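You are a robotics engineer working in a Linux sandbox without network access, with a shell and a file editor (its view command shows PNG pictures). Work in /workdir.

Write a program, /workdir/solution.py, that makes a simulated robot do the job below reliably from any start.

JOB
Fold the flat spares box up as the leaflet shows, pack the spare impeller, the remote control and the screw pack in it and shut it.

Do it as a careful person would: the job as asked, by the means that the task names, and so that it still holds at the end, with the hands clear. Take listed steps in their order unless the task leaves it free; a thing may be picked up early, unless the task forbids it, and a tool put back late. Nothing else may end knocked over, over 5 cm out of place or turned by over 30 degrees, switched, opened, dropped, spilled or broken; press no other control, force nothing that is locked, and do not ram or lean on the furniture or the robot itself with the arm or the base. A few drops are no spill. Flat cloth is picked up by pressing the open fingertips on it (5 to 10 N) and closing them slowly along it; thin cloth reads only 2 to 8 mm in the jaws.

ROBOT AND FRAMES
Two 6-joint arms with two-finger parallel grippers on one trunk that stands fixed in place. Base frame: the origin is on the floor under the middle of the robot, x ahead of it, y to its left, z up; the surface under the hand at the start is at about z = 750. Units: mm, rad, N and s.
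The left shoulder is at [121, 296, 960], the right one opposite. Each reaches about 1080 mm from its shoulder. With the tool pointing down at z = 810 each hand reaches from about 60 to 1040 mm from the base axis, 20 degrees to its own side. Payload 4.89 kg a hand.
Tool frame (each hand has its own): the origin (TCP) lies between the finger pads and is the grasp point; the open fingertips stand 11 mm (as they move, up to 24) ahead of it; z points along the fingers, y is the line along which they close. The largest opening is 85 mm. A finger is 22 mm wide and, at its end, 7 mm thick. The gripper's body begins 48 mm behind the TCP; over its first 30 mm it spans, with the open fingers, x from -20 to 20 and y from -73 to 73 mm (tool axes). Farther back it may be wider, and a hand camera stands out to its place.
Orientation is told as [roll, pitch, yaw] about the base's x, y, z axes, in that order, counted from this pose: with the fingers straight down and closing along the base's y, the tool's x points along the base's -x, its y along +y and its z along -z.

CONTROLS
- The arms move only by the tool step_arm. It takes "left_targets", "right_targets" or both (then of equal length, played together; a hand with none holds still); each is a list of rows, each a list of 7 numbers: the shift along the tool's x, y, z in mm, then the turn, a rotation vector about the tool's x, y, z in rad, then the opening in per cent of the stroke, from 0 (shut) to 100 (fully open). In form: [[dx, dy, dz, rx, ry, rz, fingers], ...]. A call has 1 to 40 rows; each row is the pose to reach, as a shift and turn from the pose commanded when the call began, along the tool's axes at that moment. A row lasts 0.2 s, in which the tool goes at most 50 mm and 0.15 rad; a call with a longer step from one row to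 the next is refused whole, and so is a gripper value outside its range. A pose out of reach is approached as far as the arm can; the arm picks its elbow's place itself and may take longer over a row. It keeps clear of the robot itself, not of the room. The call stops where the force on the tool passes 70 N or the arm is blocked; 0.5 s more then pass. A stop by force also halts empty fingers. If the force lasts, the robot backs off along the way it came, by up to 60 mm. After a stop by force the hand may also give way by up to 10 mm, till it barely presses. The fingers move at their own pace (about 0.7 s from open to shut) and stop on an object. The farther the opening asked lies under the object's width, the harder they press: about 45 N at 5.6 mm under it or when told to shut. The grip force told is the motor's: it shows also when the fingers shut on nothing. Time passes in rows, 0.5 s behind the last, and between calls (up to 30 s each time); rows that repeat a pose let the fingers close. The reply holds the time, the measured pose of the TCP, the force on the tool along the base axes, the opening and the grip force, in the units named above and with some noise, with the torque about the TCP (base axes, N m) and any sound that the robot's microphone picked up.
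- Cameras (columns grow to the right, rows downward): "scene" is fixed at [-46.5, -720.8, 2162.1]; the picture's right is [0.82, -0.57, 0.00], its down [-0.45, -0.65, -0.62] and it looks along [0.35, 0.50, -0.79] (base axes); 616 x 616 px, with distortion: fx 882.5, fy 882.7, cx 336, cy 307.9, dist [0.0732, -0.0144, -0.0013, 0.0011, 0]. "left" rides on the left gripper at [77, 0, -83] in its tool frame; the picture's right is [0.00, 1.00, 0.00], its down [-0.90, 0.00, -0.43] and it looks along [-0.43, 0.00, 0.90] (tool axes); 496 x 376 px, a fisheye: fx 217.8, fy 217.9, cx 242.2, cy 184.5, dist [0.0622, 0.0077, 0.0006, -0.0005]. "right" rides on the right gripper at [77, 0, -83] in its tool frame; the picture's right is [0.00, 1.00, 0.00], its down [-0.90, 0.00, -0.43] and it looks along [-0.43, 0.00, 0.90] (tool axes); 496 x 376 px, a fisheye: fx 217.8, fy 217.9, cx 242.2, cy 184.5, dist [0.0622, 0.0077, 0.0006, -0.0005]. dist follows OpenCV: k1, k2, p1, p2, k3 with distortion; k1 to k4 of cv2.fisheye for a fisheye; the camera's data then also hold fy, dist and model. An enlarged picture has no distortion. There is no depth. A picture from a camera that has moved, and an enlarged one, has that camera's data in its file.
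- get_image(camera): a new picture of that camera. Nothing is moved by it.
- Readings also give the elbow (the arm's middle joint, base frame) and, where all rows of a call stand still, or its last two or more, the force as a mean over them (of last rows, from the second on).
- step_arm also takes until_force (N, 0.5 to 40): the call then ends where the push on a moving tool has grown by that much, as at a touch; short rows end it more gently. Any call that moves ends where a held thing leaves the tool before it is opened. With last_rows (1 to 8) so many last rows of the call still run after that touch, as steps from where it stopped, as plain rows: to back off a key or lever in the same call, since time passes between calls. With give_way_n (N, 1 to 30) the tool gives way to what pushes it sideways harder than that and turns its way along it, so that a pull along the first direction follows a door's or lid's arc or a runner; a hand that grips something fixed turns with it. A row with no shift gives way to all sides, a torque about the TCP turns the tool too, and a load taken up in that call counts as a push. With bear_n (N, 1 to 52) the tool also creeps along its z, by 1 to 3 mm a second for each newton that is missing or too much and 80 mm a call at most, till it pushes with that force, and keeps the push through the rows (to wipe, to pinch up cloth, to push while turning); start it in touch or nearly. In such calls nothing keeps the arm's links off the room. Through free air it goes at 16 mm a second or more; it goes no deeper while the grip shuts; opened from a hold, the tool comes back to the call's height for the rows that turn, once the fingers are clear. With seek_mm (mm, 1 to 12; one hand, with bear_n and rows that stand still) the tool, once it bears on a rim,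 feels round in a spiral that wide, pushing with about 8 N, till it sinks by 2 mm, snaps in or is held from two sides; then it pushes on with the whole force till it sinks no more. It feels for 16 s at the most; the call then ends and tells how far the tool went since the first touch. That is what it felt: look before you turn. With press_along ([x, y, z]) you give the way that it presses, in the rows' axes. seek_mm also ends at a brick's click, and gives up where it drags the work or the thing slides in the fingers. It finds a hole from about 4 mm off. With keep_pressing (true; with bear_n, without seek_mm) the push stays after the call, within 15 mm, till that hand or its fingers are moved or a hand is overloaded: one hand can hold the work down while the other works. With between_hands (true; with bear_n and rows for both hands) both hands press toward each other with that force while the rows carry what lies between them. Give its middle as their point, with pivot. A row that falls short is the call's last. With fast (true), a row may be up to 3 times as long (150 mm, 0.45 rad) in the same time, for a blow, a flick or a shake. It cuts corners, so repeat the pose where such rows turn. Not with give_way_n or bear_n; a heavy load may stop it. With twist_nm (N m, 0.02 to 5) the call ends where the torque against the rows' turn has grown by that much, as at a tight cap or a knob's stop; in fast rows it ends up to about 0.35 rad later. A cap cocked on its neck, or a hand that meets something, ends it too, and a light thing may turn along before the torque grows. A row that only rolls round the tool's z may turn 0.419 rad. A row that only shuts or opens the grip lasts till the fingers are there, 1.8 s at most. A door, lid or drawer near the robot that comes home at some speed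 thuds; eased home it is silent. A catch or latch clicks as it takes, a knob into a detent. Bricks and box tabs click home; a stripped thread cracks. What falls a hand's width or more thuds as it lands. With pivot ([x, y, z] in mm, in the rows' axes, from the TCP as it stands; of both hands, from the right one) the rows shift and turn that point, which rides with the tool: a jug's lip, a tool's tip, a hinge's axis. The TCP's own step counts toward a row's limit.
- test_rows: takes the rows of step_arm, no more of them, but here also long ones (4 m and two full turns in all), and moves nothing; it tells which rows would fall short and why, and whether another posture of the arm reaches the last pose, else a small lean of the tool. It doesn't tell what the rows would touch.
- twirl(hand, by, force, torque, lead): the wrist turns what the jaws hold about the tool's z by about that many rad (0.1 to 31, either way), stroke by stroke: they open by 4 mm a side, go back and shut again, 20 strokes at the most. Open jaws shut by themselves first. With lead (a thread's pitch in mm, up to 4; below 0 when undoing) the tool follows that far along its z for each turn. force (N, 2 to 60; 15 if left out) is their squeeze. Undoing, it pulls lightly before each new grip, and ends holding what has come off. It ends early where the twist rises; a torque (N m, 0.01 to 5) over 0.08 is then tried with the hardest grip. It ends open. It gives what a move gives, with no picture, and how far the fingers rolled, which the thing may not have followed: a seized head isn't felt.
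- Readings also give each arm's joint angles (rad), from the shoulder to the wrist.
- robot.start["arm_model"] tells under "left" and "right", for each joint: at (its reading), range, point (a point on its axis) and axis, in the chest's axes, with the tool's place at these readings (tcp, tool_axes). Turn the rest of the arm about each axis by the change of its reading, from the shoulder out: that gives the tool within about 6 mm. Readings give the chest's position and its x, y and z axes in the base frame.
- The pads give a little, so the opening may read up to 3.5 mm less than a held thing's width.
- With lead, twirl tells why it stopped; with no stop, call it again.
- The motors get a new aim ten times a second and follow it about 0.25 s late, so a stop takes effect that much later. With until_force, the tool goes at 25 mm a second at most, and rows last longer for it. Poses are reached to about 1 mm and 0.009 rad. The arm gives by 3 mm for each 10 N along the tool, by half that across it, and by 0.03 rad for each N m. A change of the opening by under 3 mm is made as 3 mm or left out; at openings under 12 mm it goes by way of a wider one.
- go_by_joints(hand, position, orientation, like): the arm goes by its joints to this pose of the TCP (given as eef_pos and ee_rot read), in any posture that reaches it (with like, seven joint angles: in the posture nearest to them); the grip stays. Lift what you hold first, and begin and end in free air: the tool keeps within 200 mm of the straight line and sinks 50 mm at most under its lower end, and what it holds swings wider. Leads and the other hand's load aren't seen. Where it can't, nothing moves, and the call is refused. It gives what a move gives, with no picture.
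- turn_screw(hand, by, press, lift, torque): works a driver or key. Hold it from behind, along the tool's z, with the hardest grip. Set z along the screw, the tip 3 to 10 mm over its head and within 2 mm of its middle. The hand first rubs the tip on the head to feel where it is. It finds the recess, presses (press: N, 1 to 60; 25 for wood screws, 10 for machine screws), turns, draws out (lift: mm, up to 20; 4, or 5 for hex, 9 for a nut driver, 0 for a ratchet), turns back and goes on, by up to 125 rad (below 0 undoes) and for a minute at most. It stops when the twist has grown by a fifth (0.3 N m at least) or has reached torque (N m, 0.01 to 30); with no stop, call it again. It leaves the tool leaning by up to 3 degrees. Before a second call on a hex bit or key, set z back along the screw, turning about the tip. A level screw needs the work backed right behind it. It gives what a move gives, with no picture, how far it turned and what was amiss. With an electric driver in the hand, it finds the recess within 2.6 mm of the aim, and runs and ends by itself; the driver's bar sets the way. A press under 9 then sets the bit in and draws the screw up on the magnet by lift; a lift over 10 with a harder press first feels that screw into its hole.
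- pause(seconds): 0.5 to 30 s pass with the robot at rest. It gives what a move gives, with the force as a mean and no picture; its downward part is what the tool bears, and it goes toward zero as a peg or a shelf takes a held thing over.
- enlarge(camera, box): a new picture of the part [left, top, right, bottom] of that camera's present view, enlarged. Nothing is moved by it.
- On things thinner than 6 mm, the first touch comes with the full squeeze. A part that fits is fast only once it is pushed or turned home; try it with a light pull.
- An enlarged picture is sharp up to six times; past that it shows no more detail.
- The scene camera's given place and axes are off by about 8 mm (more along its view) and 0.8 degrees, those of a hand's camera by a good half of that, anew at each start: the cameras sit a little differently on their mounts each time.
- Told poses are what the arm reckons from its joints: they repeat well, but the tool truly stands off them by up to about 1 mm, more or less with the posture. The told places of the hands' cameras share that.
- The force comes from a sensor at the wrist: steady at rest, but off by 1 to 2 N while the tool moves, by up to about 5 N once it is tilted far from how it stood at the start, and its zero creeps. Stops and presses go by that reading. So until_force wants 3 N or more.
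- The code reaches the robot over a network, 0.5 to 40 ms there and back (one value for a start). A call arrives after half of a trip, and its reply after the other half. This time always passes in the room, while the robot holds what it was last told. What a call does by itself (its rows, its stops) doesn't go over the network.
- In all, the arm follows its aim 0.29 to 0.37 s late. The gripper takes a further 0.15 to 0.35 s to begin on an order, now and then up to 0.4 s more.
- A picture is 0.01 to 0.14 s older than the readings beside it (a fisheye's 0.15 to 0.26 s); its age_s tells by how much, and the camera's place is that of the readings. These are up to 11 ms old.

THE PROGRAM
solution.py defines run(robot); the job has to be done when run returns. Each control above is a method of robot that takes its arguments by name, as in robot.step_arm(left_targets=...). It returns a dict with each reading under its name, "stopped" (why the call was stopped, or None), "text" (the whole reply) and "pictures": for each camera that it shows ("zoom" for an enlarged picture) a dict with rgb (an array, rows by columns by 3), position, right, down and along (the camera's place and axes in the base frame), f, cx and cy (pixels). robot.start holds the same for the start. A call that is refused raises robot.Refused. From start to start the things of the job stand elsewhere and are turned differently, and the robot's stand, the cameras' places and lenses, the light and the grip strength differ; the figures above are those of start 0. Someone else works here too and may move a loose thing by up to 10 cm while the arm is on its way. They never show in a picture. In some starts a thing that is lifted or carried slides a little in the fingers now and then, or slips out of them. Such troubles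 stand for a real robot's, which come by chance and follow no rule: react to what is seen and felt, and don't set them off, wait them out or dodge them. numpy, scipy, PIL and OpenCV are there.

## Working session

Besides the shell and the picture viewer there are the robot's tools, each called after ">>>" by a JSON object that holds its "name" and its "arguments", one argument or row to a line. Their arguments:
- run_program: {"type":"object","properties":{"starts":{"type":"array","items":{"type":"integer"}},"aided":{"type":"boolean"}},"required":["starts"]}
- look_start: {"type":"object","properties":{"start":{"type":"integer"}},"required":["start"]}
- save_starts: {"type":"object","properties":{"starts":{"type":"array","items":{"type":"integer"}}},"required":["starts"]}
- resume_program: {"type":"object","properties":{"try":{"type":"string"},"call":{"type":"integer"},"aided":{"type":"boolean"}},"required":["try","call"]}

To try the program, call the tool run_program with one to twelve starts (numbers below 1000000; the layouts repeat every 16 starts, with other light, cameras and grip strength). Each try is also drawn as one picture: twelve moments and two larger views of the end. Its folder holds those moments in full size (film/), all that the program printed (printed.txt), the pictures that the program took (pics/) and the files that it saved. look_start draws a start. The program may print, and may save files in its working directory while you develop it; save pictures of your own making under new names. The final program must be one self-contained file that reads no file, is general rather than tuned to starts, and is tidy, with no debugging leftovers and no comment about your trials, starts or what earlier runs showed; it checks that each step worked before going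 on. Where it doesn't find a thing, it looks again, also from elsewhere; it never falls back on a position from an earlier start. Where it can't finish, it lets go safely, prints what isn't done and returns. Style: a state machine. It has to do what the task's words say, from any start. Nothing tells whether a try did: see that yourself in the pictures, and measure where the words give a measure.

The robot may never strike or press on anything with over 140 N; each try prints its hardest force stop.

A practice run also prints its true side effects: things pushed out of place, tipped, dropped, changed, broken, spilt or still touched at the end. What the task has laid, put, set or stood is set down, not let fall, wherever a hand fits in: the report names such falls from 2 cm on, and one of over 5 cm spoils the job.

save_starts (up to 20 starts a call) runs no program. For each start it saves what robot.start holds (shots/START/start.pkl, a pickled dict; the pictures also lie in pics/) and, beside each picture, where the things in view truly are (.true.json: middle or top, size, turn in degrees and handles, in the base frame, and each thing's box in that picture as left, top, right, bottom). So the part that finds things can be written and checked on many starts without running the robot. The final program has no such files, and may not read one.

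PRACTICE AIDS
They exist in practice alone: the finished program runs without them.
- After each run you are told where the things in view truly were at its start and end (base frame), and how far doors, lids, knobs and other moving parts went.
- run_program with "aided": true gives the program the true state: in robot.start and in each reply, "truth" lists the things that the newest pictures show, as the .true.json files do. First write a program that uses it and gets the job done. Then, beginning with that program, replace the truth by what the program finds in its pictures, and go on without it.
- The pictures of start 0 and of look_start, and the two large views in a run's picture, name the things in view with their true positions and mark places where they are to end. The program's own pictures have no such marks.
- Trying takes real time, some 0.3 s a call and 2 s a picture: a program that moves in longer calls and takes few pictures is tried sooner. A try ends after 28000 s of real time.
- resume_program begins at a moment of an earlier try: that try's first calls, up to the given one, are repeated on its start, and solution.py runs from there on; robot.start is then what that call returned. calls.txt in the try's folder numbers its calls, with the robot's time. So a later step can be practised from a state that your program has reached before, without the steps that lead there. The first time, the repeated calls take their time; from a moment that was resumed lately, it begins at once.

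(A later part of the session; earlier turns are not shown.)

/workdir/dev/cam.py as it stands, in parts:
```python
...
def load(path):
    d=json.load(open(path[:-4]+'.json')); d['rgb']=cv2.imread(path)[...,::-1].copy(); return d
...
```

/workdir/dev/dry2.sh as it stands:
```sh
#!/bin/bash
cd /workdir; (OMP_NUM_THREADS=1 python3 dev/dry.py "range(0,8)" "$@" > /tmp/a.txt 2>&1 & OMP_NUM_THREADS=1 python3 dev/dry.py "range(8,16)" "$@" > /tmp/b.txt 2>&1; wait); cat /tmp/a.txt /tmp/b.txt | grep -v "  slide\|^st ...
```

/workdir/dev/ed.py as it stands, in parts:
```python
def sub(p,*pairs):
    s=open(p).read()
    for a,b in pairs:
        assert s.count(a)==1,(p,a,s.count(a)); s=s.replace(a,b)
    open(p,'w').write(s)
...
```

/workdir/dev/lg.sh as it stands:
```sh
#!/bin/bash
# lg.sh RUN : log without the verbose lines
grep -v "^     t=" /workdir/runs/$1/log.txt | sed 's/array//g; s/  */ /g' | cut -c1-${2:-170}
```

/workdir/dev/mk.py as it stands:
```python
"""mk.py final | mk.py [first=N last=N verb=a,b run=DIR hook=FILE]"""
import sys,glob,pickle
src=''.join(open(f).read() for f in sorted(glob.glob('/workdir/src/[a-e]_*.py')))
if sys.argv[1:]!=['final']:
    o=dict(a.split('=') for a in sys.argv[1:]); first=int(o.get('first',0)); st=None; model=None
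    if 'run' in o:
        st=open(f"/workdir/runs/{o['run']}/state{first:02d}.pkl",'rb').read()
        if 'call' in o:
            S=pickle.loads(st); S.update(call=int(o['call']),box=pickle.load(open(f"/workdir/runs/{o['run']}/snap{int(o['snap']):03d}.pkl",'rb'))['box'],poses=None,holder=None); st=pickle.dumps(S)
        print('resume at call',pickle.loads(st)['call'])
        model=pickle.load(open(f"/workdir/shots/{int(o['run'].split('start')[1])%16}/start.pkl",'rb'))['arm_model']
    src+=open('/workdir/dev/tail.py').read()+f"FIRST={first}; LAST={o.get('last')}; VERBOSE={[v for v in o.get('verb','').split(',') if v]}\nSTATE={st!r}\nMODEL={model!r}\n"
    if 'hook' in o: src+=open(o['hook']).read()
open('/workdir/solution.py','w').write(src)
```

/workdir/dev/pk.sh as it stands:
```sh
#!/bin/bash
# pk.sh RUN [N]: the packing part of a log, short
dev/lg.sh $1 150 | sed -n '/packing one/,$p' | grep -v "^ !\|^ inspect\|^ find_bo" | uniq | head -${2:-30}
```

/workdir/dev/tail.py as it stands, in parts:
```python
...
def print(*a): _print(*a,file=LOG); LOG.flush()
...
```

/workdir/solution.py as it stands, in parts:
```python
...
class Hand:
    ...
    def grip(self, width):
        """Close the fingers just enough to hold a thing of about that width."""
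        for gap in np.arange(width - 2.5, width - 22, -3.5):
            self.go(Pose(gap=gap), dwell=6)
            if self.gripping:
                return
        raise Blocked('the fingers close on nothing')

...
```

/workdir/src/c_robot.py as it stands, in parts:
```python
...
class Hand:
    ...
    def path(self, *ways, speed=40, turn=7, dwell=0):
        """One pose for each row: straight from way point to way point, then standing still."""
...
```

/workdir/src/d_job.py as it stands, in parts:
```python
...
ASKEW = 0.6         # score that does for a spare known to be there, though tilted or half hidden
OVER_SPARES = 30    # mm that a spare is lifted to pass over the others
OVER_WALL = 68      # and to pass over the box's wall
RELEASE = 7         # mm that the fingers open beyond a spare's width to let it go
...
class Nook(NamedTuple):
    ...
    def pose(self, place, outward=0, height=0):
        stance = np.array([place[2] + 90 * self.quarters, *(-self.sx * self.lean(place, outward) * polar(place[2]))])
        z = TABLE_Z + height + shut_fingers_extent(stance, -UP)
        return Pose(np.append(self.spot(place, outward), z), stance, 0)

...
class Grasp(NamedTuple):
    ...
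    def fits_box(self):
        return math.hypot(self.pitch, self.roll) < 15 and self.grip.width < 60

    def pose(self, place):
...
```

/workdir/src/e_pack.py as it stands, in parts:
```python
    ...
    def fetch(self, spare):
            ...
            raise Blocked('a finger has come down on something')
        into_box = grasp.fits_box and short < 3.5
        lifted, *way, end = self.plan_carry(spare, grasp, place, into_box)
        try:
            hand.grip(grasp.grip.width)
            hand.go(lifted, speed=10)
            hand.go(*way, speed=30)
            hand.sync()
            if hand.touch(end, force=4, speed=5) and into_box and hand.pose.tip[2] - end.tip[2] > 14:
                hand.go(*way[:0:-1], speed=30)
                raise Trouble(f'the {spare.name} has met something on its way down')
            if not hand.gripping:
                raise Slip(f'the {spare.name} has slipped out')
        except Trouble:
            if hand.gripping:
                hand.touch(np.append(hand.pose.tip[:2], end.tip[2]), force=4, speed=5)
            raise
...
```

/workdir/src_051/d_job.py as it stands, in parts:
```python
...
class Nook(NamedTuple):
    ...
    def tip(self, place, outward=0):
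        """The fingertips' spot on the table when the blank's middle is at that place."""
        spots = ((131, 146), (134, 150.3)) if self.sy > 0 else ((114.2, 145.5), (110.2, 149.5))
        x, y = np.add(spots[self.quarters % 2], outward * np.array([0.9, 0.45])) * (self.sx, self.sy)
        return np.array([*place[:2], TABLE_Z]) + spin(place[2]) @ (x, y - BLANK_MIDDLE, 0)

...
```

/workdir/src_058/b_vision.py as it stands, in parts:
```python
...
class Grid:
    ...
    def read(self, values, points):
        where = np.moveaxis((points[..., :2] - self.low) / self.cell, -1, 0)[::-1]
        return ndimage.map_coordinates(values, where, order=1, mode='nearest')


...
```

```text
truly, at the end (base frame, mm): flat spares box middle [646.0, -115.0, 751.0], turned 179.0 degrees; spare impeller middle [685.0, -121.0, 763.0], turned 109.0 degrees; flat spares box inside top [646.0, -117.0, 753.0], turned 179.0 degrees; remote control middle [598.0, -140.0, 761.0], turned 89.0 degrees; screw pack middle [601.0, -77.0, 763.0], turned 89.0 degrees; flat spares box back wall middle [644.0, -196.0, 778.0], turned to 90.0 degrees (shut 90.0, open 0.0); flat spares box right back ear middle [572.0, -192.0, 778.0], turned to 89.6 degrees (shut 90.0, open 0.0); flat spares box left back ear middle [716.0, -195.0, 778.0], turned to 89.6 degrees (shut 90.0, open 0.0); flat spares box lid middle [646.0, -120.0, 801.0], turned to 92.5 degrees (shut 90.0, open 0.0); flat spares box right lid wing middle [550.0, -115.0, 781.0], turned to 92.8 degrees (shut 90.0, open 0.0); flat spares box right side middle [544.0, -112.0, 778.0], turned to 89.5 degrees (shut 90.0, open 0.0); flat spares box left lid wing middle [742.0, -120.0, 781.0], turned to 93.0 degrees (shut 90.0, open 0.0);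 flat spares box wall top middle [648.0, -36.0, 805.0], turned to 81.0 degrees (shut 90.0, open 0.0); flat spares box left side middle [748.0, -117.0, 778.0], turned to 89.5 degrees (shut 90.0, open 0.0); flat spares box front wall middle [648.0, -33.0, 778.0], turned to 89.5 degrees (shut 90.0, open 0.0); flat spares box right front ear middle [575.0, -35.0, 778.0], turned to 89.6 degrees (shut 90.0, open 0.0)
truly, parts that move: flat spares box left side turns from 90 (shut) to 0 (open) degrees: 0 at the start, 0 to 146.1 on the way, 89.5 at the end; flat spares box left back ear turns from 90 (shut) to 0 (open) degrees: 0 at the start, -27.2 to 145.7 on the way, 89.6 at the end; flat spares box left front ear turns from 90 (shut) to 0 (open) degrees: -0 at the start, -27.2 to 137.1 on the way, 89.6 at the end; flat spares box left lid wing turns from 90 (shut) to 0 (open) degrees: 0 at the start, 0 to 157.1 on the way, 93 at the end; flat spares box back wall turns from 90 (shut) to 0 (open) degrees: -0 at the start, -0.2 to 90.5 on the way, 90 at the end; flat spares box front wall turns from 90 (shut) to 0 (open) degrees: -0 at the start, -0 to 91 on the way, 89.5 at the end; flat spares box wall top turns from 90 (shut) to 0 (open) degrees: -0 at the start, -0 to 81 on the way, 81 at the end; flat spares box lid flap turns from 90 (shut) to 0 (open) degrees: 0 at the start, 0 to 112.2 on the way, 87.7 at the end

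start 138: the program ran to its end; ended at 723 s after 370 calls; force stops 0; side effects: none; picture: runs/060_start138/film.png
truly, at the start (base frame, mm): flat spares box middle [795.0, -15.0, 751.0], turned -170.0 degrees; spare impeller middle [949.0, 273.0, 760.0], turned -12.0 degrees; flat spares box inside top [795.0, -17.0, 753.0], turned -170.0 degrees; remote control middle [833.0, 383.0, 758.0], turned 155.0 degrees; screw pack middle [711.0, 285.0, 760.0], turned -92.0 degrees; flat spares box right back ear middle [688.0, -144.0, 751.0], turned to 0.0 degrees (shut 90.0, open 0.0); flat spares box right side middle [669.0, -38.0, 751.0], turned to 0.0 degrees (shut 90.0, open 0.0); flat spares box right lid wing middle [718.0, -247.0, 751.0], turned to 0.0 degrees (shut 90.0, open 0.0); flat spares box right front ear middle [650.0, 68.0, 751.0], turned to -0.0 degrees (shut 90.0, open 0.0); flat spares box back wall middle [814.0, -121.0, 751.0], turned to -0.0 degrees (shut 90.0, open 0.0); flat spares box lid middle [833.0, -223.0, 751.0], turned to 0.0 degrees (shut 90.0, open 0.0); flat spares box front wall middle [775.0, 92.0, 751.0], turned to -0.0 degrees (shut 90.0, open 0.0); flat spares box wall top middle [770.0, 121.0, 751.0], turned to -0.0 degrees (shut 90.0, open 0.0); flat spares box lid flap middle [851.0, -320.0, 751.0], turned to 0.0 degrees (shut 90.0, open 0.0); flat spares box inner wall middle [765.0, 150.0, 751.0], turned to -0.0 degrees (shut 90.0, open 0.0); flat spares box left back ear middle [940.0, -98.0, 751.0], turned to 0.0 degrees (shut 90.0, open 0.0)
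truly, at the end (base frame, mm): flat spares box middle [633.0, -121.0, 751.0], turned -179.0 degrees; spare impeller middle [674.0, -135.0, 763.0], turned -6.0 degrees; flat spares box inside top [633.0, -123.0, 753.0], turned -179.0 degrees; remote control middle [588.0, -150.0, 761.0], turned 91.0 degrees; screw pack middle [586.0, -87.0, 763.0], turned 91.0 degrees; flat spares box back wall middle [635.0, -204.0, 778.0], turned to 87.7 degrees (shut 90.0, open 0.0); flat spares box right back ear middle [562.0, -201.0, 778.0], turned to 89.7 degrees (shut 90.0, open 0.0); flat spares box left back ear middle [707.0, -198.0, 778.0], turned to 89.7 degrees (shut 90.0, open 0.0); flat spares box lid middle [633.0, -128.0, 802.0], turned to 93.9 degrees (shut 90.0, open 0.0); flat spares box right lid wing middle [537.0, -127.0, 782.0], turned to 91.8 degrees (shut 90.0, open 0.0); flat spares box right side middle [531.0, -123.0, 778.0], turned to 89.6 degrees (shut 90.0, open 0.0); flat spares box left lid wing middle [730.0, -124.0, 782.0], turned to 91.6 degrees (shut 90.0, open 0.0); flat spares box left side middle [735.0, -119.0, 778.0], turned to 89.6 degrees (shut 90.0, open 0.0); flat spares box wall top middle [632.0, -43.0, 805.0], turned to 80.5 degrees (shut 90.0, open 0.0); flat spares box front wall middle [632.0, -40.0, 778.0], turned to 89.5 degrees (shut 90.0, open 0.0); flat spares box inner wall middle [632.0, -47.0, 780.0], turned to 98.7 degrees (shut 90.0, open 0.0)
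truly, parts that move: flat spares box right back ear turns from 90 (shut) to 0 (open) degrees: 0 at the start, -32 to 146.3 on the way, 89.7 at the end; flat spares box right side turns from 90 (shut) to 0 (open) degrees: 0 at the start, 0 to 147.8 on the way, 89.6 at the end; flat spares box right lid wing turns from 90 (shut) to 0 (open) degrees: 0 at the start, 0 to 156.2 on the way, 91.8 at the end; flat spares box right front ear turns from 90 (shut) to 0 (open) degrees: -0 at the start, -32 to 137.2 on the way, 89.6 at the end; flat spares box back wall turns from 90 (shut) to 0 (open) degrees: -0 at the start, -0.2 to 90.5 on the way, 87.7 at the end; flat spares box lid turns from 90 (shut) to 0 (open) degrees: 0 at the start, -0.3 to 93.9 on the way, 93.9 at the end; flat spares box front wall turns from 90 (shut) to 0 (open) degrees: -0 at the start, -0 to 90.9 on the way, 89.5 at the end; flat spares box wall top turns from 90 (shut) to 0 (open) degrees: -0 at the start, -0 to 80.5 on the way, 80.5 at the end

start 139: the program ran to its end; ended at 802 s after 423 calls; force stops 0; side effects: none; picture: runs/060_start139/film.png
truly, at the start (base frame, mm): flat spares box middle [781.0, 3.0, 751.0], turned 11.0 degrees; spare impeller middle [993.0, 388.0, 760.0], turned -90.0 degrees; flat spares box inside top [781.0, 4.0, 753.0], turned 11.0 degrees; remote control middle [828.0, 405.0, 758.0], turned -61.0 degrees; screw pack middle [748.0, 423.0, 760.0], turned 88.0 degrees; flat spares box left front ear middle [676.0, -128.0, 751.0], turned to -0.0 degrees (shut 90.0, open 0.0); flat spares box left side middle [655.0, -22.0, 751.0], turned to 0.0 degrees (shut 90.0, open 0.0); flat spares box front wall middle [802.0, -104.0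, 751.0], turned to -0.0 degrees (shut 90.0, open 0.0); flat spares box wall top middle [808.0, -133.0, 751.0], turned to -0.0 degrees (shut 90.0, open 0.0); flat spares box left back ear middle [635.0, 84.0, 751.0], turned to 0.0 degrees (shut 90.0, open 0.0); flat spares box inner wall middle [813.0, -162.0, 751.0], turned to -0.0 degrees (shut 90.0, open 0.0); flat spares box lid flap middle [722.0, 307.0, 751.0], turned to 0.0 degrees (shut 90.0, open 0.0); flat spares box back wall middle [760.0, 109.0, 751.0], turned to -0.0 degrees (shut 90.0, open 0.0); flat spares box left lid wing middle [625.0, 191.0, 751.0], turned to 0.0 degrees (shut 90.0, open 0.0); flat spares box right front ear middle [927.0, -78.0, 751.0], turned to -0.0 degrees (shut 90.0, open 0.0); flat spares box lid middle [741.0, 210.0, 751.0], turned to 0.0 degrees (shut 90.0, open 0.0)
truly, at the end (base frame, mm): flat spares box middle [644.0, -116.0, 751.0], turned 178.0 degrees; spare impeller middle [676.0, -127.0, 763.0], turned -131.0 degrees; flat spares box inside top [644.0, -118.0, 753.0], turned 178.0 degrees; remote control middle [596.0, -142.0, 761.0], turned -91.0 degrees; screw pack middle [598.0, -80.0, 763.0], turned 88.0 degrees; flat spares box back wall middle [642.0, -198.0, 778.0], turned to 90.0 degrees (shut 90.0, open 0.0); flat spares box right back ear middle [570.0, -192.0, 778.0], turned to 89.6 degrees (shut 90.0, open 0.0); flat spares box left back ear middle [714.0, -196.0, 778.0], turned to 89.6 degrees (shut 90.0, open 0.0); flat spares box lid middle [644.0, -121.0, 801.0], turned to 92.5 degrees (shut 90.0, open 0.0); flat spares box right lid wing middle [548.0, -116.0, 781.0], turned to 92.4 degrees (shut 90.0, open 0.0); flat spares box right side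 middle [542.0, -113.0, 778.0], turned to 89.5 degrees (shut 90.0, open 0.0); flat spares box left lid wing middle [740.0, -121.0, 781.0], turned to 92.9 degrees (shut 90.0, open 0.0); flat spares box wall top middle [646.0, -38.0, 805.0], turned to 80.3 degrees (shut 90.0, open 0.0); flat spares box left side middle [746.0, -119.0, 778.0], turned to 89.5 degrees (shut 90.0, open 0.0); flat spares box front wall middle [646.0, -34.0, 778.0], turned to 89.5 degrees (shut 90.0, open 0.0); flat spares box inner wall middle [646.0, -41.0, 780.0], turned to 98.9 degrees (shut 90.0, open 0.0)
truly, parts that move: flat spares box left front ear turns from 90 (shut) to 0 (open) degrees: -0 at the start, -27.9 to 138 on the way, 89.6 at the end; flat spares box left side turns from 90 (shut) to 0 (open) degrees: 0 at the start, 0 to 146.3 on the way, 89.5 at the end; flat spares box front wall turns from 90 (shut) to 0 (open) degrees: -0 at the start, -0 to 91 on the way, 89.5 at the end; flat spares box wall top turns from 90 (shut) to 0 (open) degrees: -0 at the start, -0 to 80.3 on the way, 80.3 at the end; flat spares box left back ear turns from 90 (shut) to 0 (open) degrees: 0 at the start, -27.9 to 147.2 on the way, 89.6 at the end; flat spares box inner wall turns from 90 (shut) to 0 (open) degrees: -0 at the start, -0 to 116.5 on the way, 98.9 at the end; flat spares box lid flap turns from 90 (shut) to 0 (open) degrees: 0 at the start, 0 to 111.8 on the way, 87.7 at the end; flat spares box back wall turns from 90 (shut) to 0 (open) degrees: -0 at the start, -0.2 to 90.5 on the way, 90 at the end

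start 125: the program ran to its end; ended at 747 s after 395 calls; force stops 0; side effects: none; picture: runs/060_start125/film.png
truly, at the start (base frame, mm): flat spares box middle [784.0, -36.0, 751.0], turned 180.0 degrees; spare impeller middle [833.0, 272.0, 760.0], turned -56.0 degrees; flat spares box inside top [784.0, -38.0, 753.0], turned 180.0 degrees; remote control middle [679.0, 456.0, 758.0], turned -7.0 degrees; screw pack middle [710.0, 286.0, 760.0], turned 72.0 degrees; flat spares box right side middle [656.0, -36.0, 751.0], turned to 0.0 degrees (shut 90.0, open 0.0); flat spares box right back ear middle [656.0, -144.0, 751.0], turned to 0.0 degrees (shut 90.0, open 0.0); flat spares box right front ear middle [656.0, 71.0, 751.0], turned to -0.0 degrees (shut 90.0, open 0.0); flat spares box right lid wing middle [667.0, -251.0, 751.0], turned to 0.0 degrees (shut 90.0, open 0.0); flat spares box back wall middle [784.0, -145.0, 751.0], turned to -0.0 degrees (shut 90.0, open 0.0); flat spares box front wall middle [784.0, 72.0, 751.0], turned to -0.0 degrees (shut 90.0, open 0.0); flat spares box wall top middle [784.0, 102.0, 751.0], turned to -0.0 degrees (shut 90.0, open 0.0); flat spares box lid middle [784.0, -248.0, 751.0], turned to 0.0 degrees (shut 90.0, open 0.0); flat spares box inner wall middle [784.0, 131.0, 751.0], turned to -0.0 degrees (shut 90.0, open 0.0)
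truly, at the end (base frame, mm): flat spares box middle [640.0, -120.0, 751.0], turned -180.0 degrees; spare impeller middle [674.0, -130.0, 763.0], turned -129.0 degrees; flat spares box inside top [640.0, -122.0, 753.0], turned -180.0 degrees; remote control middle [593.0, -147.0, 761.0], turned -90.0 degrees; screw pack middle [593.0, -86.0, 763.0], turned -90.0 degrees; flat spares box back wall middle [640.0, -202.0, 778.0], turned to 90.0 degrees (shut 90.0, open 0.0); flat spares box right back ear middle [568.0, -198.0, 778.0], turned to 89.6 degrees (shut 90.0, open 0.0); flat spares box left back ear middle [713.0, -198.0, 778.0], turned to 89.6 degrees (shut 90.0, open 0.0); flat spares box lid middle [640.0, -125.0, 802.0], turned to 91.8 degrees (shut 90.0, open 0.0); flat spares box right lid wing middle [544.0, -122.0, 782.0], turned to 92.3 degrees (shut 90.0, open 0.0); flat spares box right side middle [539.0, -120.0, 778.0], turned to 89.4 degrees (shut 90.0, open 0.0); flat spares box left lid wing middle [736.0, -122.0, 782.0], turned to 92.6 degrees (shut 90.0, open 0.0); flat spares box left side middle [742.0, -120.0, 778.0], turned to 89.4 degrees (shut 90.0, open 0.0); flat spares box wall top middle [640.0, -41.0, 805.0], turned to 80.6 degrees (shut 90.0, open 0.0); flat spares box front wall middle [640.0, -38.0, 778.0], turned to 89.5 degrees (shut 90.0, open 0.0); flat spares box inner wall middle [640.0, -45.0, 780.0], turned to 98.5 degrees (shut 90.0, open 0.0)
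truly, parts that move: flat spares box right side turns from 90 (shut) to 0 (open) degrees: 0 at the start, 0 to 148 on the way, 89.4 at the end; flat spares box right back ear turns from 90 (shut) to 0 (open) degrees: 0 at the start, -32.6 to 144.1 on the way, 89.6 at the end; flat spares box right front ear turns from 90 (shut) to 0 (open) degrees: -0 at the start, -32.7 to 138 on the way, 89.6 at the end; flat spares box right lid wing turns from 90 (shut) to 0 (open) degrees: 0 at the start, 0 to 156 on the way, 92.3 at the end; flat spares box back wall turns from 90 (shut) to 0 (open) degrees: -0 at the start, -0.2 to 90.5 on the way, 90 at the end; flat spares box front wall turns from 90 (shut) to 0 (open) degrees: -0 at the start, -0 to 90.9 on the way, 89.5 at the end; flat spares box wall top turns from 90 (shut) to 0 (open) degrees: -0 at the start, -0 to 80.6 on the way, 80.6 at the end; flat spares box lid turns from 90 (shut) to 0 (open) degrees: 0 at the start, -0.7 to 91.8 on the way, 91.8 at the end

start 126: the program ran to its end; ended at 781 s after 401 calls; force stops 0; side effects: none; picture: runs/060_start126/film.png
truly, at the start (base frame, mm): flat spares box middle [647.0, -46.0, 751.0], turned 49.0 degrees; spare impeller middle [872.0, 394.0, 760.0], turned -166.0 degrees; flat spares box inside top [645.0, -45.0, 753.0], turned 49.0 degrees; remote control middle [647.0, 287.0, 758.0], turned -173.0 degrees; screw pack middle [784.0, 235.0, 760.0], turned -6.0 degrees; flat spares box left front ear middle [645.0, -213.0, 751.0], turned to -0.0 degrees (shut 90.0, open 0.0); flat spares box front wall middle [729.0, -117.0, 751.0], turned to -0.0 degrees (shut 90.0, open 0.0); flat spares box left side middle [563.0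, -143.0, 751.0], turned to 0.0 degrees (shut 90.0, open 0.0); flat spares box wall top middle [752.0, -136.0, 751.0], turned to -0.0 degrees (shut 90.0, open 0.0); flat spares box inner wall middle [774.0, -155.0, 751.0], turned to -0.0 degrees (shut 90.0, open 0.0); flat spares box left back ear middle [482.0, -73.0, 751.0], turned to 0.0 degrees (shut 90.0, open 0.0); flat spares box right lid wing middle [560.0, 183.0, 751.0], turned to 0.0 degrees (shut 90.0, open 0.0); flat spares box back wall middle [564.0, 24.0, 751.0], turned to -0.0 degrees (shut 90.0, open 0.0); flat spares box right front ear middle [812.0, -19.0, 751.0], turned to -0.0 degrees (shut 90.0, open 0.0); flat spares box right side middle [730.0, 51.0, 751.0], turned to 0.0 degrees (shut 90.0, open 0.0); flat spares box right back ear middle [648.0, 121.0, 751.0], turned to 0.0 degrees (shut 90.0, open 0.0)
truly, at the end (base frame, mm): flat spares box middle [637.0, -116.0, 751.0], turned 178.0 degrees; spare impeller middle [676.0, -125.0, 763.0], turned 112.0 degrees; flat spares box inside top [637.0, -118.0, 753.0], turned 178.0 degrees; remote control middle [587.0, -143.0, 761.0], turned -92.0 degrees; screw pack middle [592.0, -80.0, 763.0], turned 88.0 degrees; flat spares box back wall middle [634.0, -198.0, 778.0], turned to 89.6 degrees (shut 90.0, open 0.0); flat spares box right back ear middle [562.0, -192.0, 778.0], turned to 89.6 degrees (shut 90.0, open 0.0); flat spares box left back ear middle [707.0, -197.0, 778.0], turned to 89.6 degrees (shut 90.0, open 0.0); flat spares box lid middle [637.0, -122.0, 802.0], turned to 92.2 degrees (shut 90.0, open 0.0); flat spares box right lid wing middle [541.0, -115.0, 782.0], turned to 93.4 degrees (shut 90.0, open 0.0); flat spares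 box left lid wing middle [733.0, -123.0, 782.0], turned to 92.7 degrees (shut 90.0, open 0.0); flat spares box right side middle [536.0, -112.0, 778.0], turned to 89.4 degrees (shut 90.0, open 0.0); flat spares box left side middle [739.0, -120.0, 778.0], turned to 89.4 degrees (shut 90.0, open 0.0); flat spares box wall top middle [640.0, -38.0, 805.0], turned to 80.5 degrees (shut 90.0, open 0.0); flat spares box front wall middle [640.0, -34.0, 778.0], turned to 89.5 degrees (shut 90.0, open 0.0); flat spares box inner wall middle [640.0, -42.0, 780.0], turned to 98.6 degrees (shut 90.0, open 0.0)
truly, parts that move: flat spares box left front ear turns from 90 (shut) to 0 (open) degrees: -0 at the start, -27.1 to 136.8 on the way, 89.6 at the end; flat spares box front wall turns from 90 (shut) to 0 (open) degrees: -0 at the start, -0 to 91.1 on the way, 89.5 at the end; flat spares box left side turns from 90 (shut) to 0 (open) degrees: 0 at the start, 0 to 146 on the way, 89.4 at the end; flat spares box wall top turns from 90 (shut) to 0 (open) degrees: -0 at the start, -0 to 80.5 on the way, 80.5 at the end; flat spares box inner wall turns from 90 (shut) to 0 (open) degrees: -0 at the start, -0 to 118.7 on the way, 98.6 at the end; flat spares box left back ear turns from 90 (shut) to 0 (open) degrees: 0 at the start, -27 to 145.4 on the way, 89.6 at the end; flat spares box right lid wing turns from 90 (shut) to 0 (open) degrees: 0 at the start, 0 to 157.7 on the way, 93.4 at the end; flat spares box back wall turns from 90 (shut) to 0 (open) degrees: -0 at the start, -0.1 to 90.5 on the way, 89.6 at the end
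```

```bash
cd /workdir; for r in runs/060_*; do echo "# $r $(grep -c click $r/log.txt)"; dev/lg.sh $(basename $r) 150 | grep -v "^==\|^ inspect\|^ find_bo\|^ survey\|^ spare\|^ remote\|^ screw\|click\|^The box is"; done; python3 - <<'E'
import glob,pickle
for r in sorted(glob.glob('/workdir/runs/060_*')):
    s=sorted(glob.glob(r+'/snap*.pkl')); L=[pickle.load(open(f,'rb'))['truth'].get('leaflet') for f in (s[11],s[-1])]
    print(r[-3:],[l and (l['centre'][:2],l['yaw']) for l in L])
E
```

```text
# runs/060_start125 1
 low agreement 0.0 #18
 play: what the fingers held has slipped out [('left', ([ 672.6, -126.7, 831. ]), ([135.1, 0. , 0. ]))] pack
 ! stopped in row 9 (left hand): the held thing left the tool; the commanded pose is now the measured one
packing one spare: what the fingers held has slipped out
# runs/060_start126 1
 low agreement 0.05 #18
packing the third spare: the screw pack has met something on its way down
# runs/060_start131 1
 low agreement 0.02 #18
# runs/060_start132 1
 low agreement 0.11 #18
# runs/060_start133 1
 low agreement 0.07 #18
packing a second spare: the fingers close on nothing
packing the third spare: the remote control has met something on its way down
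# runs/060_start134 1
 low agreement 0.04 #18
# runs/060_start135 1
 low agreement 0.06 #18
# runs/060_start137 1
 low agreement 0.0 #18
# runs/060_start138 1
 low agreement 0.03 #18
# runs/060_start139 1
 low agreement 0.0 #18
 play: what the fingers held has slipped out [('left', ([ 593.7, -142.6, 824. ]), ([178.3, 0. , 0. ]))] pack
 ! stopped in row 18 (left hand): the held thing left the tool; the commanded pose is now the measured one
packing a second spare: what the fingers held has slipped out
 play: what the fingers held has slipped out [('left', ([748., 423., 786.]), ([268.5, 0. , 0. ]))] pack
 ! stopped in row 3 (left hand): the held thing left the tool; the commanded pose is now the measured one
packing the third spare: what the fingers held has slipped out
125 [None, None]
126 [None, ([1005.0, -93.0], -90.0)]
131 [None, ([1032.0, -62.0], -80.0)]
132 [([971.0, 5.0], -94.0), ([971.0, 5.0], -94.0)]
133 [([983.0, 57.0], -93.0), ([983.0, 57.0], -93.0)]
134 [None, ([1065.0, 30.0], -90.0)]
135 [([973.0, 98.0], -97.0), ([973.0, 98.0], -97.0)]
137 [None, ([1152.0, -81.0], -88.0)]
138 [None, ([1103.0, -28.0], -91.0)]
139 [None, ([1157.0, 9.0], -86.0)]
```

```bash
cd /workdir && sed 's/array//g; s/  */ /g' runs/060_start126/log.txt | cut -c1-110 | grep -B12 -A12 "has met" | grep -v " r \[" | sed -n '1,13p;19,26p'; echo; sed 's/array//g; s/  */ /g' runs/060_start133/log.txt | cut -c1-110 | grep -B9 "has met"; dev/pk.sh 060_start133 | grep remote | cut -c1-100
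```

```text
 t=618 l [-133.7 -358.6 76.7] F[-0.7 -1. 0.2] g54/0
 screw #45 1.76 [784.5 235. 84.5] true[784.0, 235.0, 760.0] -6.0 tilt0
 t=620 l [-132.8 -357.5 76.1] F[-1. -0.7 0.1] g54/0
 t=624 l [-132.4 -358.2 6.1] F[-0.6 -0.8 0.5] g54/0
 t=626 l [-132.4 -358.1 5.5] F[-1. -0.7 -0.1] g38/5
 t=629 l [-132.4 -358.1 6.1] F[-0.5 -0.9 -0.1] g38/15
 t=630 l [-132.2 -358.1 36. ] F[-0.5 -0.8 -0.8] g38/15
 t=635 l [ 48. -34.5 74.6] F[-0.6 -1.5 -0.5] g37/16
 t=638 l [ 47.4 -33.5 20.1] F[ 0.2 -1. 1.4] g37/16
 t=640 l [ -0.1 -175.7 37.2] F[-0.4 -0.6 -0.3] g37/15
 t=642 l [ -0.4 -175.5 17. ] F[-0.2 -1.2 0.9] g37/15
 t=644 l [ 0.5 -176.3 16.6] F[-0.9 -0.5 0.5] g45/0
packing the third spare: the screw pack has met something on its way down
 find_bo #47 t=654 [ 637.3 -117.1 177.7] err[ 0.3 -0.1 -0.3] ag0.99
== packing the third spare t=654 call=340
 t=658 l [ -41. -177.2 169.3] F[-0.5 -0.8 0.1] g0/24
 screw #48 1.66 [645. 58. -3.] true[644.0, 59.0, 760.0] -92.0 tilt0
 t=662 l [ -0.1 -174.4 75.8] F[-1. -0.4 0.4] g54/0

 t=676 l [ -94. -696.5 7.7] F[0.3 1.3 0.1] g52/0
 t=679 l [ -93.5 -696.4 7.8] F[ 0.8 0.9 -0.2] g38/6
 t=681 l [ -93.5 -696.5 7.5] F[ 0.7 0.5 -0.1] g38/20
 t=683 l [ -93.3 -696.5 37.7] F[ 0.5 0.8 -0.8] g38/20
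 t=689 l [48.1 25.1 76.4] F[ 0.3 0.5 -0.6] g38/19
 t=692 l [47.8 25.7 29. ] F[ 0.6 1. -0.6] g37/19
 t=695 l [ 0.1 -175.5 37.4] F[ 1.3 1. -0.5] g37/18
 t=697 l [ 0.3 -175.7 14.5] F[ 0.2 0.6 -1. ] g37/18
 t=699 l [ 0.3 -175.1 15.6] F[ 0.4 0.8 -1. ] g44/0
packing the third spare: the remote control has met something on its way down
 remote #41 1.72 [711. 533.5 83. ] true[712.0, 534.0, 758.0] -99.0 tilt0
 remote #42 1.76 [710.5 534. 81.5] true[712.0, 534.0, 758.0] -99.0 tilt0
 remote #49 1.80 [675.4 578.6 84.5] true[676.0, 579.0, 758.0] -95.0 tilt0
 remote #50 1.77 [676.4 578.1 84.5] true[676.0, 579.0, 758.0] -95.0 tilt0
packing the third spare: the remote control has met something on its way down
 remote #53 1.80 [604.4 55.6 48.5] true[605.0, 56.0, 758.0] -132.0 tilt0
 remote #54 1.79 [604.9 55.6 48.5] true[605.0, 56.0, 758.0] -132.0 tilt0
 remote #55 1.74 [ 564.9 -150.8 93. ] true[566.0, -150.0, 761.0] -87.0 tilt0
```

```bash
cd /workdir && sed 's/array//g; s/  */ /g' runs/060_start133/log.txt | cut -c1-110 | grep -A10 "has met" | grep -v " r \["; python3 - <<'E'
import pickle,sys
sys.path.insert(0,'/tmp')
import glob
src=''.join(open(f).read() for f in sorted(glob.glob('/workdir/src/[a-e]_*.py'))); exec(src)
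for n in (50,51,52,53):
    s=pickle.load(open(f'/workdir/runs/060_start133/snap{n:03d}.pkl','rb'))
    print(n,s['cam'],[(k[:6],s['truth'][k]['centre'],s['truth'][k]['yaw']) for k in ('spare impeller','remote control','screw pack')], np.round(s['pic']['right'],2))
E
```

```text
packing the third spare: the remote control has met something on its way down
 t=700 l [ 4.7 -170.7 44.4] F[ 0.2 0.8 -0.9] g44/0
 t=701 l [ 4.3 -171.2 158.7] F[ 0.5 0.8 -0.4] g44/0
 t=702 l [ 8.9 -167.2 188.1] F[ 0.5 0.5 -0.4] g44/0
 t=704 l [ -23.3 -349.9 269.3] F[ 0.9 1.1 -0.5] g0/15
 t=706 l [ -23.3 -350.5 269.2] F[ 0.7 1.1 -0.6] g0/17
 find_bo #52 t=709 [ 613.2 -119.7 182.5] err[-0.8 1.3 -0.5] ag0.99
== packing the third spare t=709 call=369
 t=712 l [ -38.8 -173. 170.2] F[0.5 0.4 0. ] g0/16
50 left [('spare ', [646.0, -125.0, 763.0], -125.0), ('remote', [676.0, 579.0, 758.0], -95.0), ('screw ', [566.0, -88.0, 763.0], 93.0)] [0.09 0.97 0.2 ]
51 left [('spare ', [646.0, -125.0, 763.0], -125.0), ('remote', [605.0, 56.0, 758.0], -132.0), ('screw ', [566.0, -88.0, 763.0], 93.0)] [ 0.  1. -0.]
52 right [('spare ', [646.0, -125.0, 763.0], -125.0), ('remote', [605.0, 56.0, 758.0], -132.0), ('screw ', [566.0, -88.0, 763.0], 93.0)] [-0.  1.  0.]
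53 left [('spare ', [646.0, -125.0, 763.0], -125.0), ('remote', [605.0, 56.0, 758.0], -132.0), ('screw ', [566.0, -88.0, 763.0], 93.0)] [0.   1.   0.08]
```

```bash
cd /workdir && python3 - <<'E'
exec(open('dev/ed.py').read())
sub('src/d_job.py',
("OVER_SPARES = 30 ","OVER_SPARES = 36 "),
("OVER_WALL = 68 ","OVER_WALL = 74 "),
("return math.hypot(self.pitch, self.roll) < 15 and self.grip.width < 60","return abs(self.pitch) + 2 * abs(self.roll) < 15 and self.grip.width < 60"))
sub('src/e_pack.py',("hand.pose.tip[2] - end.tip[2] > 14:","hand.pose.tip[2] - end.tip[2] > 16:"))
E
timeout 500 dev/dry2.sh 2>&1 | cut -c1-4 | sort | uniq -c; python3 dev/mk.py final; python3 -c "import ast;ast.parse(open('/workdir/solution.py').read())"; grep -n "#" solution.py | grep -v "^[0-9]*:# ---" | cut -c1-150 | awk -F'#' '{print $2}' | tr '\n' ';' | cut -c1-1800; grep -n "open(\|pickle\|truth\|import" solution.py | tr '\n' ' '; md5sum solution.py; wc -l solution.py
```

```text
     16  ok 
 thickness; red, green and blue in proportion; floor, from its middle to the creases; y of the middle of the flat blank; corners of the part that the lid's flap and wings leave free; signs of x once the blank is lined up; of the line along which they close; of their tips; how far their middle stands beside the place that they press; how much each colour speaks for it; corners of its convex pieces; the turn after which it looks the same; the best first; corners of its part of the box; The impeller is taken by its hub, with the fingers set off toward the low side of a blade.; half a finger's width; the readings that belong to a joint; Open fingers that touch card on both sides count as holding it; nothing is lost then.; score that does for a spare known to be there, though tilted or half hidden; mm that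 a spare is lifted to pass over the others; and to pass over the box's wall; mm that the fingers open beyond a spare's width to let it go; mm that a sliding fingertip is aimed under the table: less and it climbs, more and it judders; mm that a fingertip is set past a card edge to lift it by friction, about 18 N; the state to go back to while the box is still flat; the hand that presses the box down, and the name of its spot; those still to pack; footprints of the others; by a spare's name, where it has left the fingers on its way; -- shared moves; -- states; a little further, for the finger's give;
11:import math 12:import re 13:from collections import Counter 14:from contextlib import suppress 15:from itertools import product 16:from typing import NamedTuple 18:import cv2 19:import numpy as np 20:from scipy import ndimage 21:from scipy.optimize import least_squares 22:from scipy.spatial.transform import Rotation 261bd77fd6f5cce7ef1f17046589ba7e  solution.py
1560 solution.py
```

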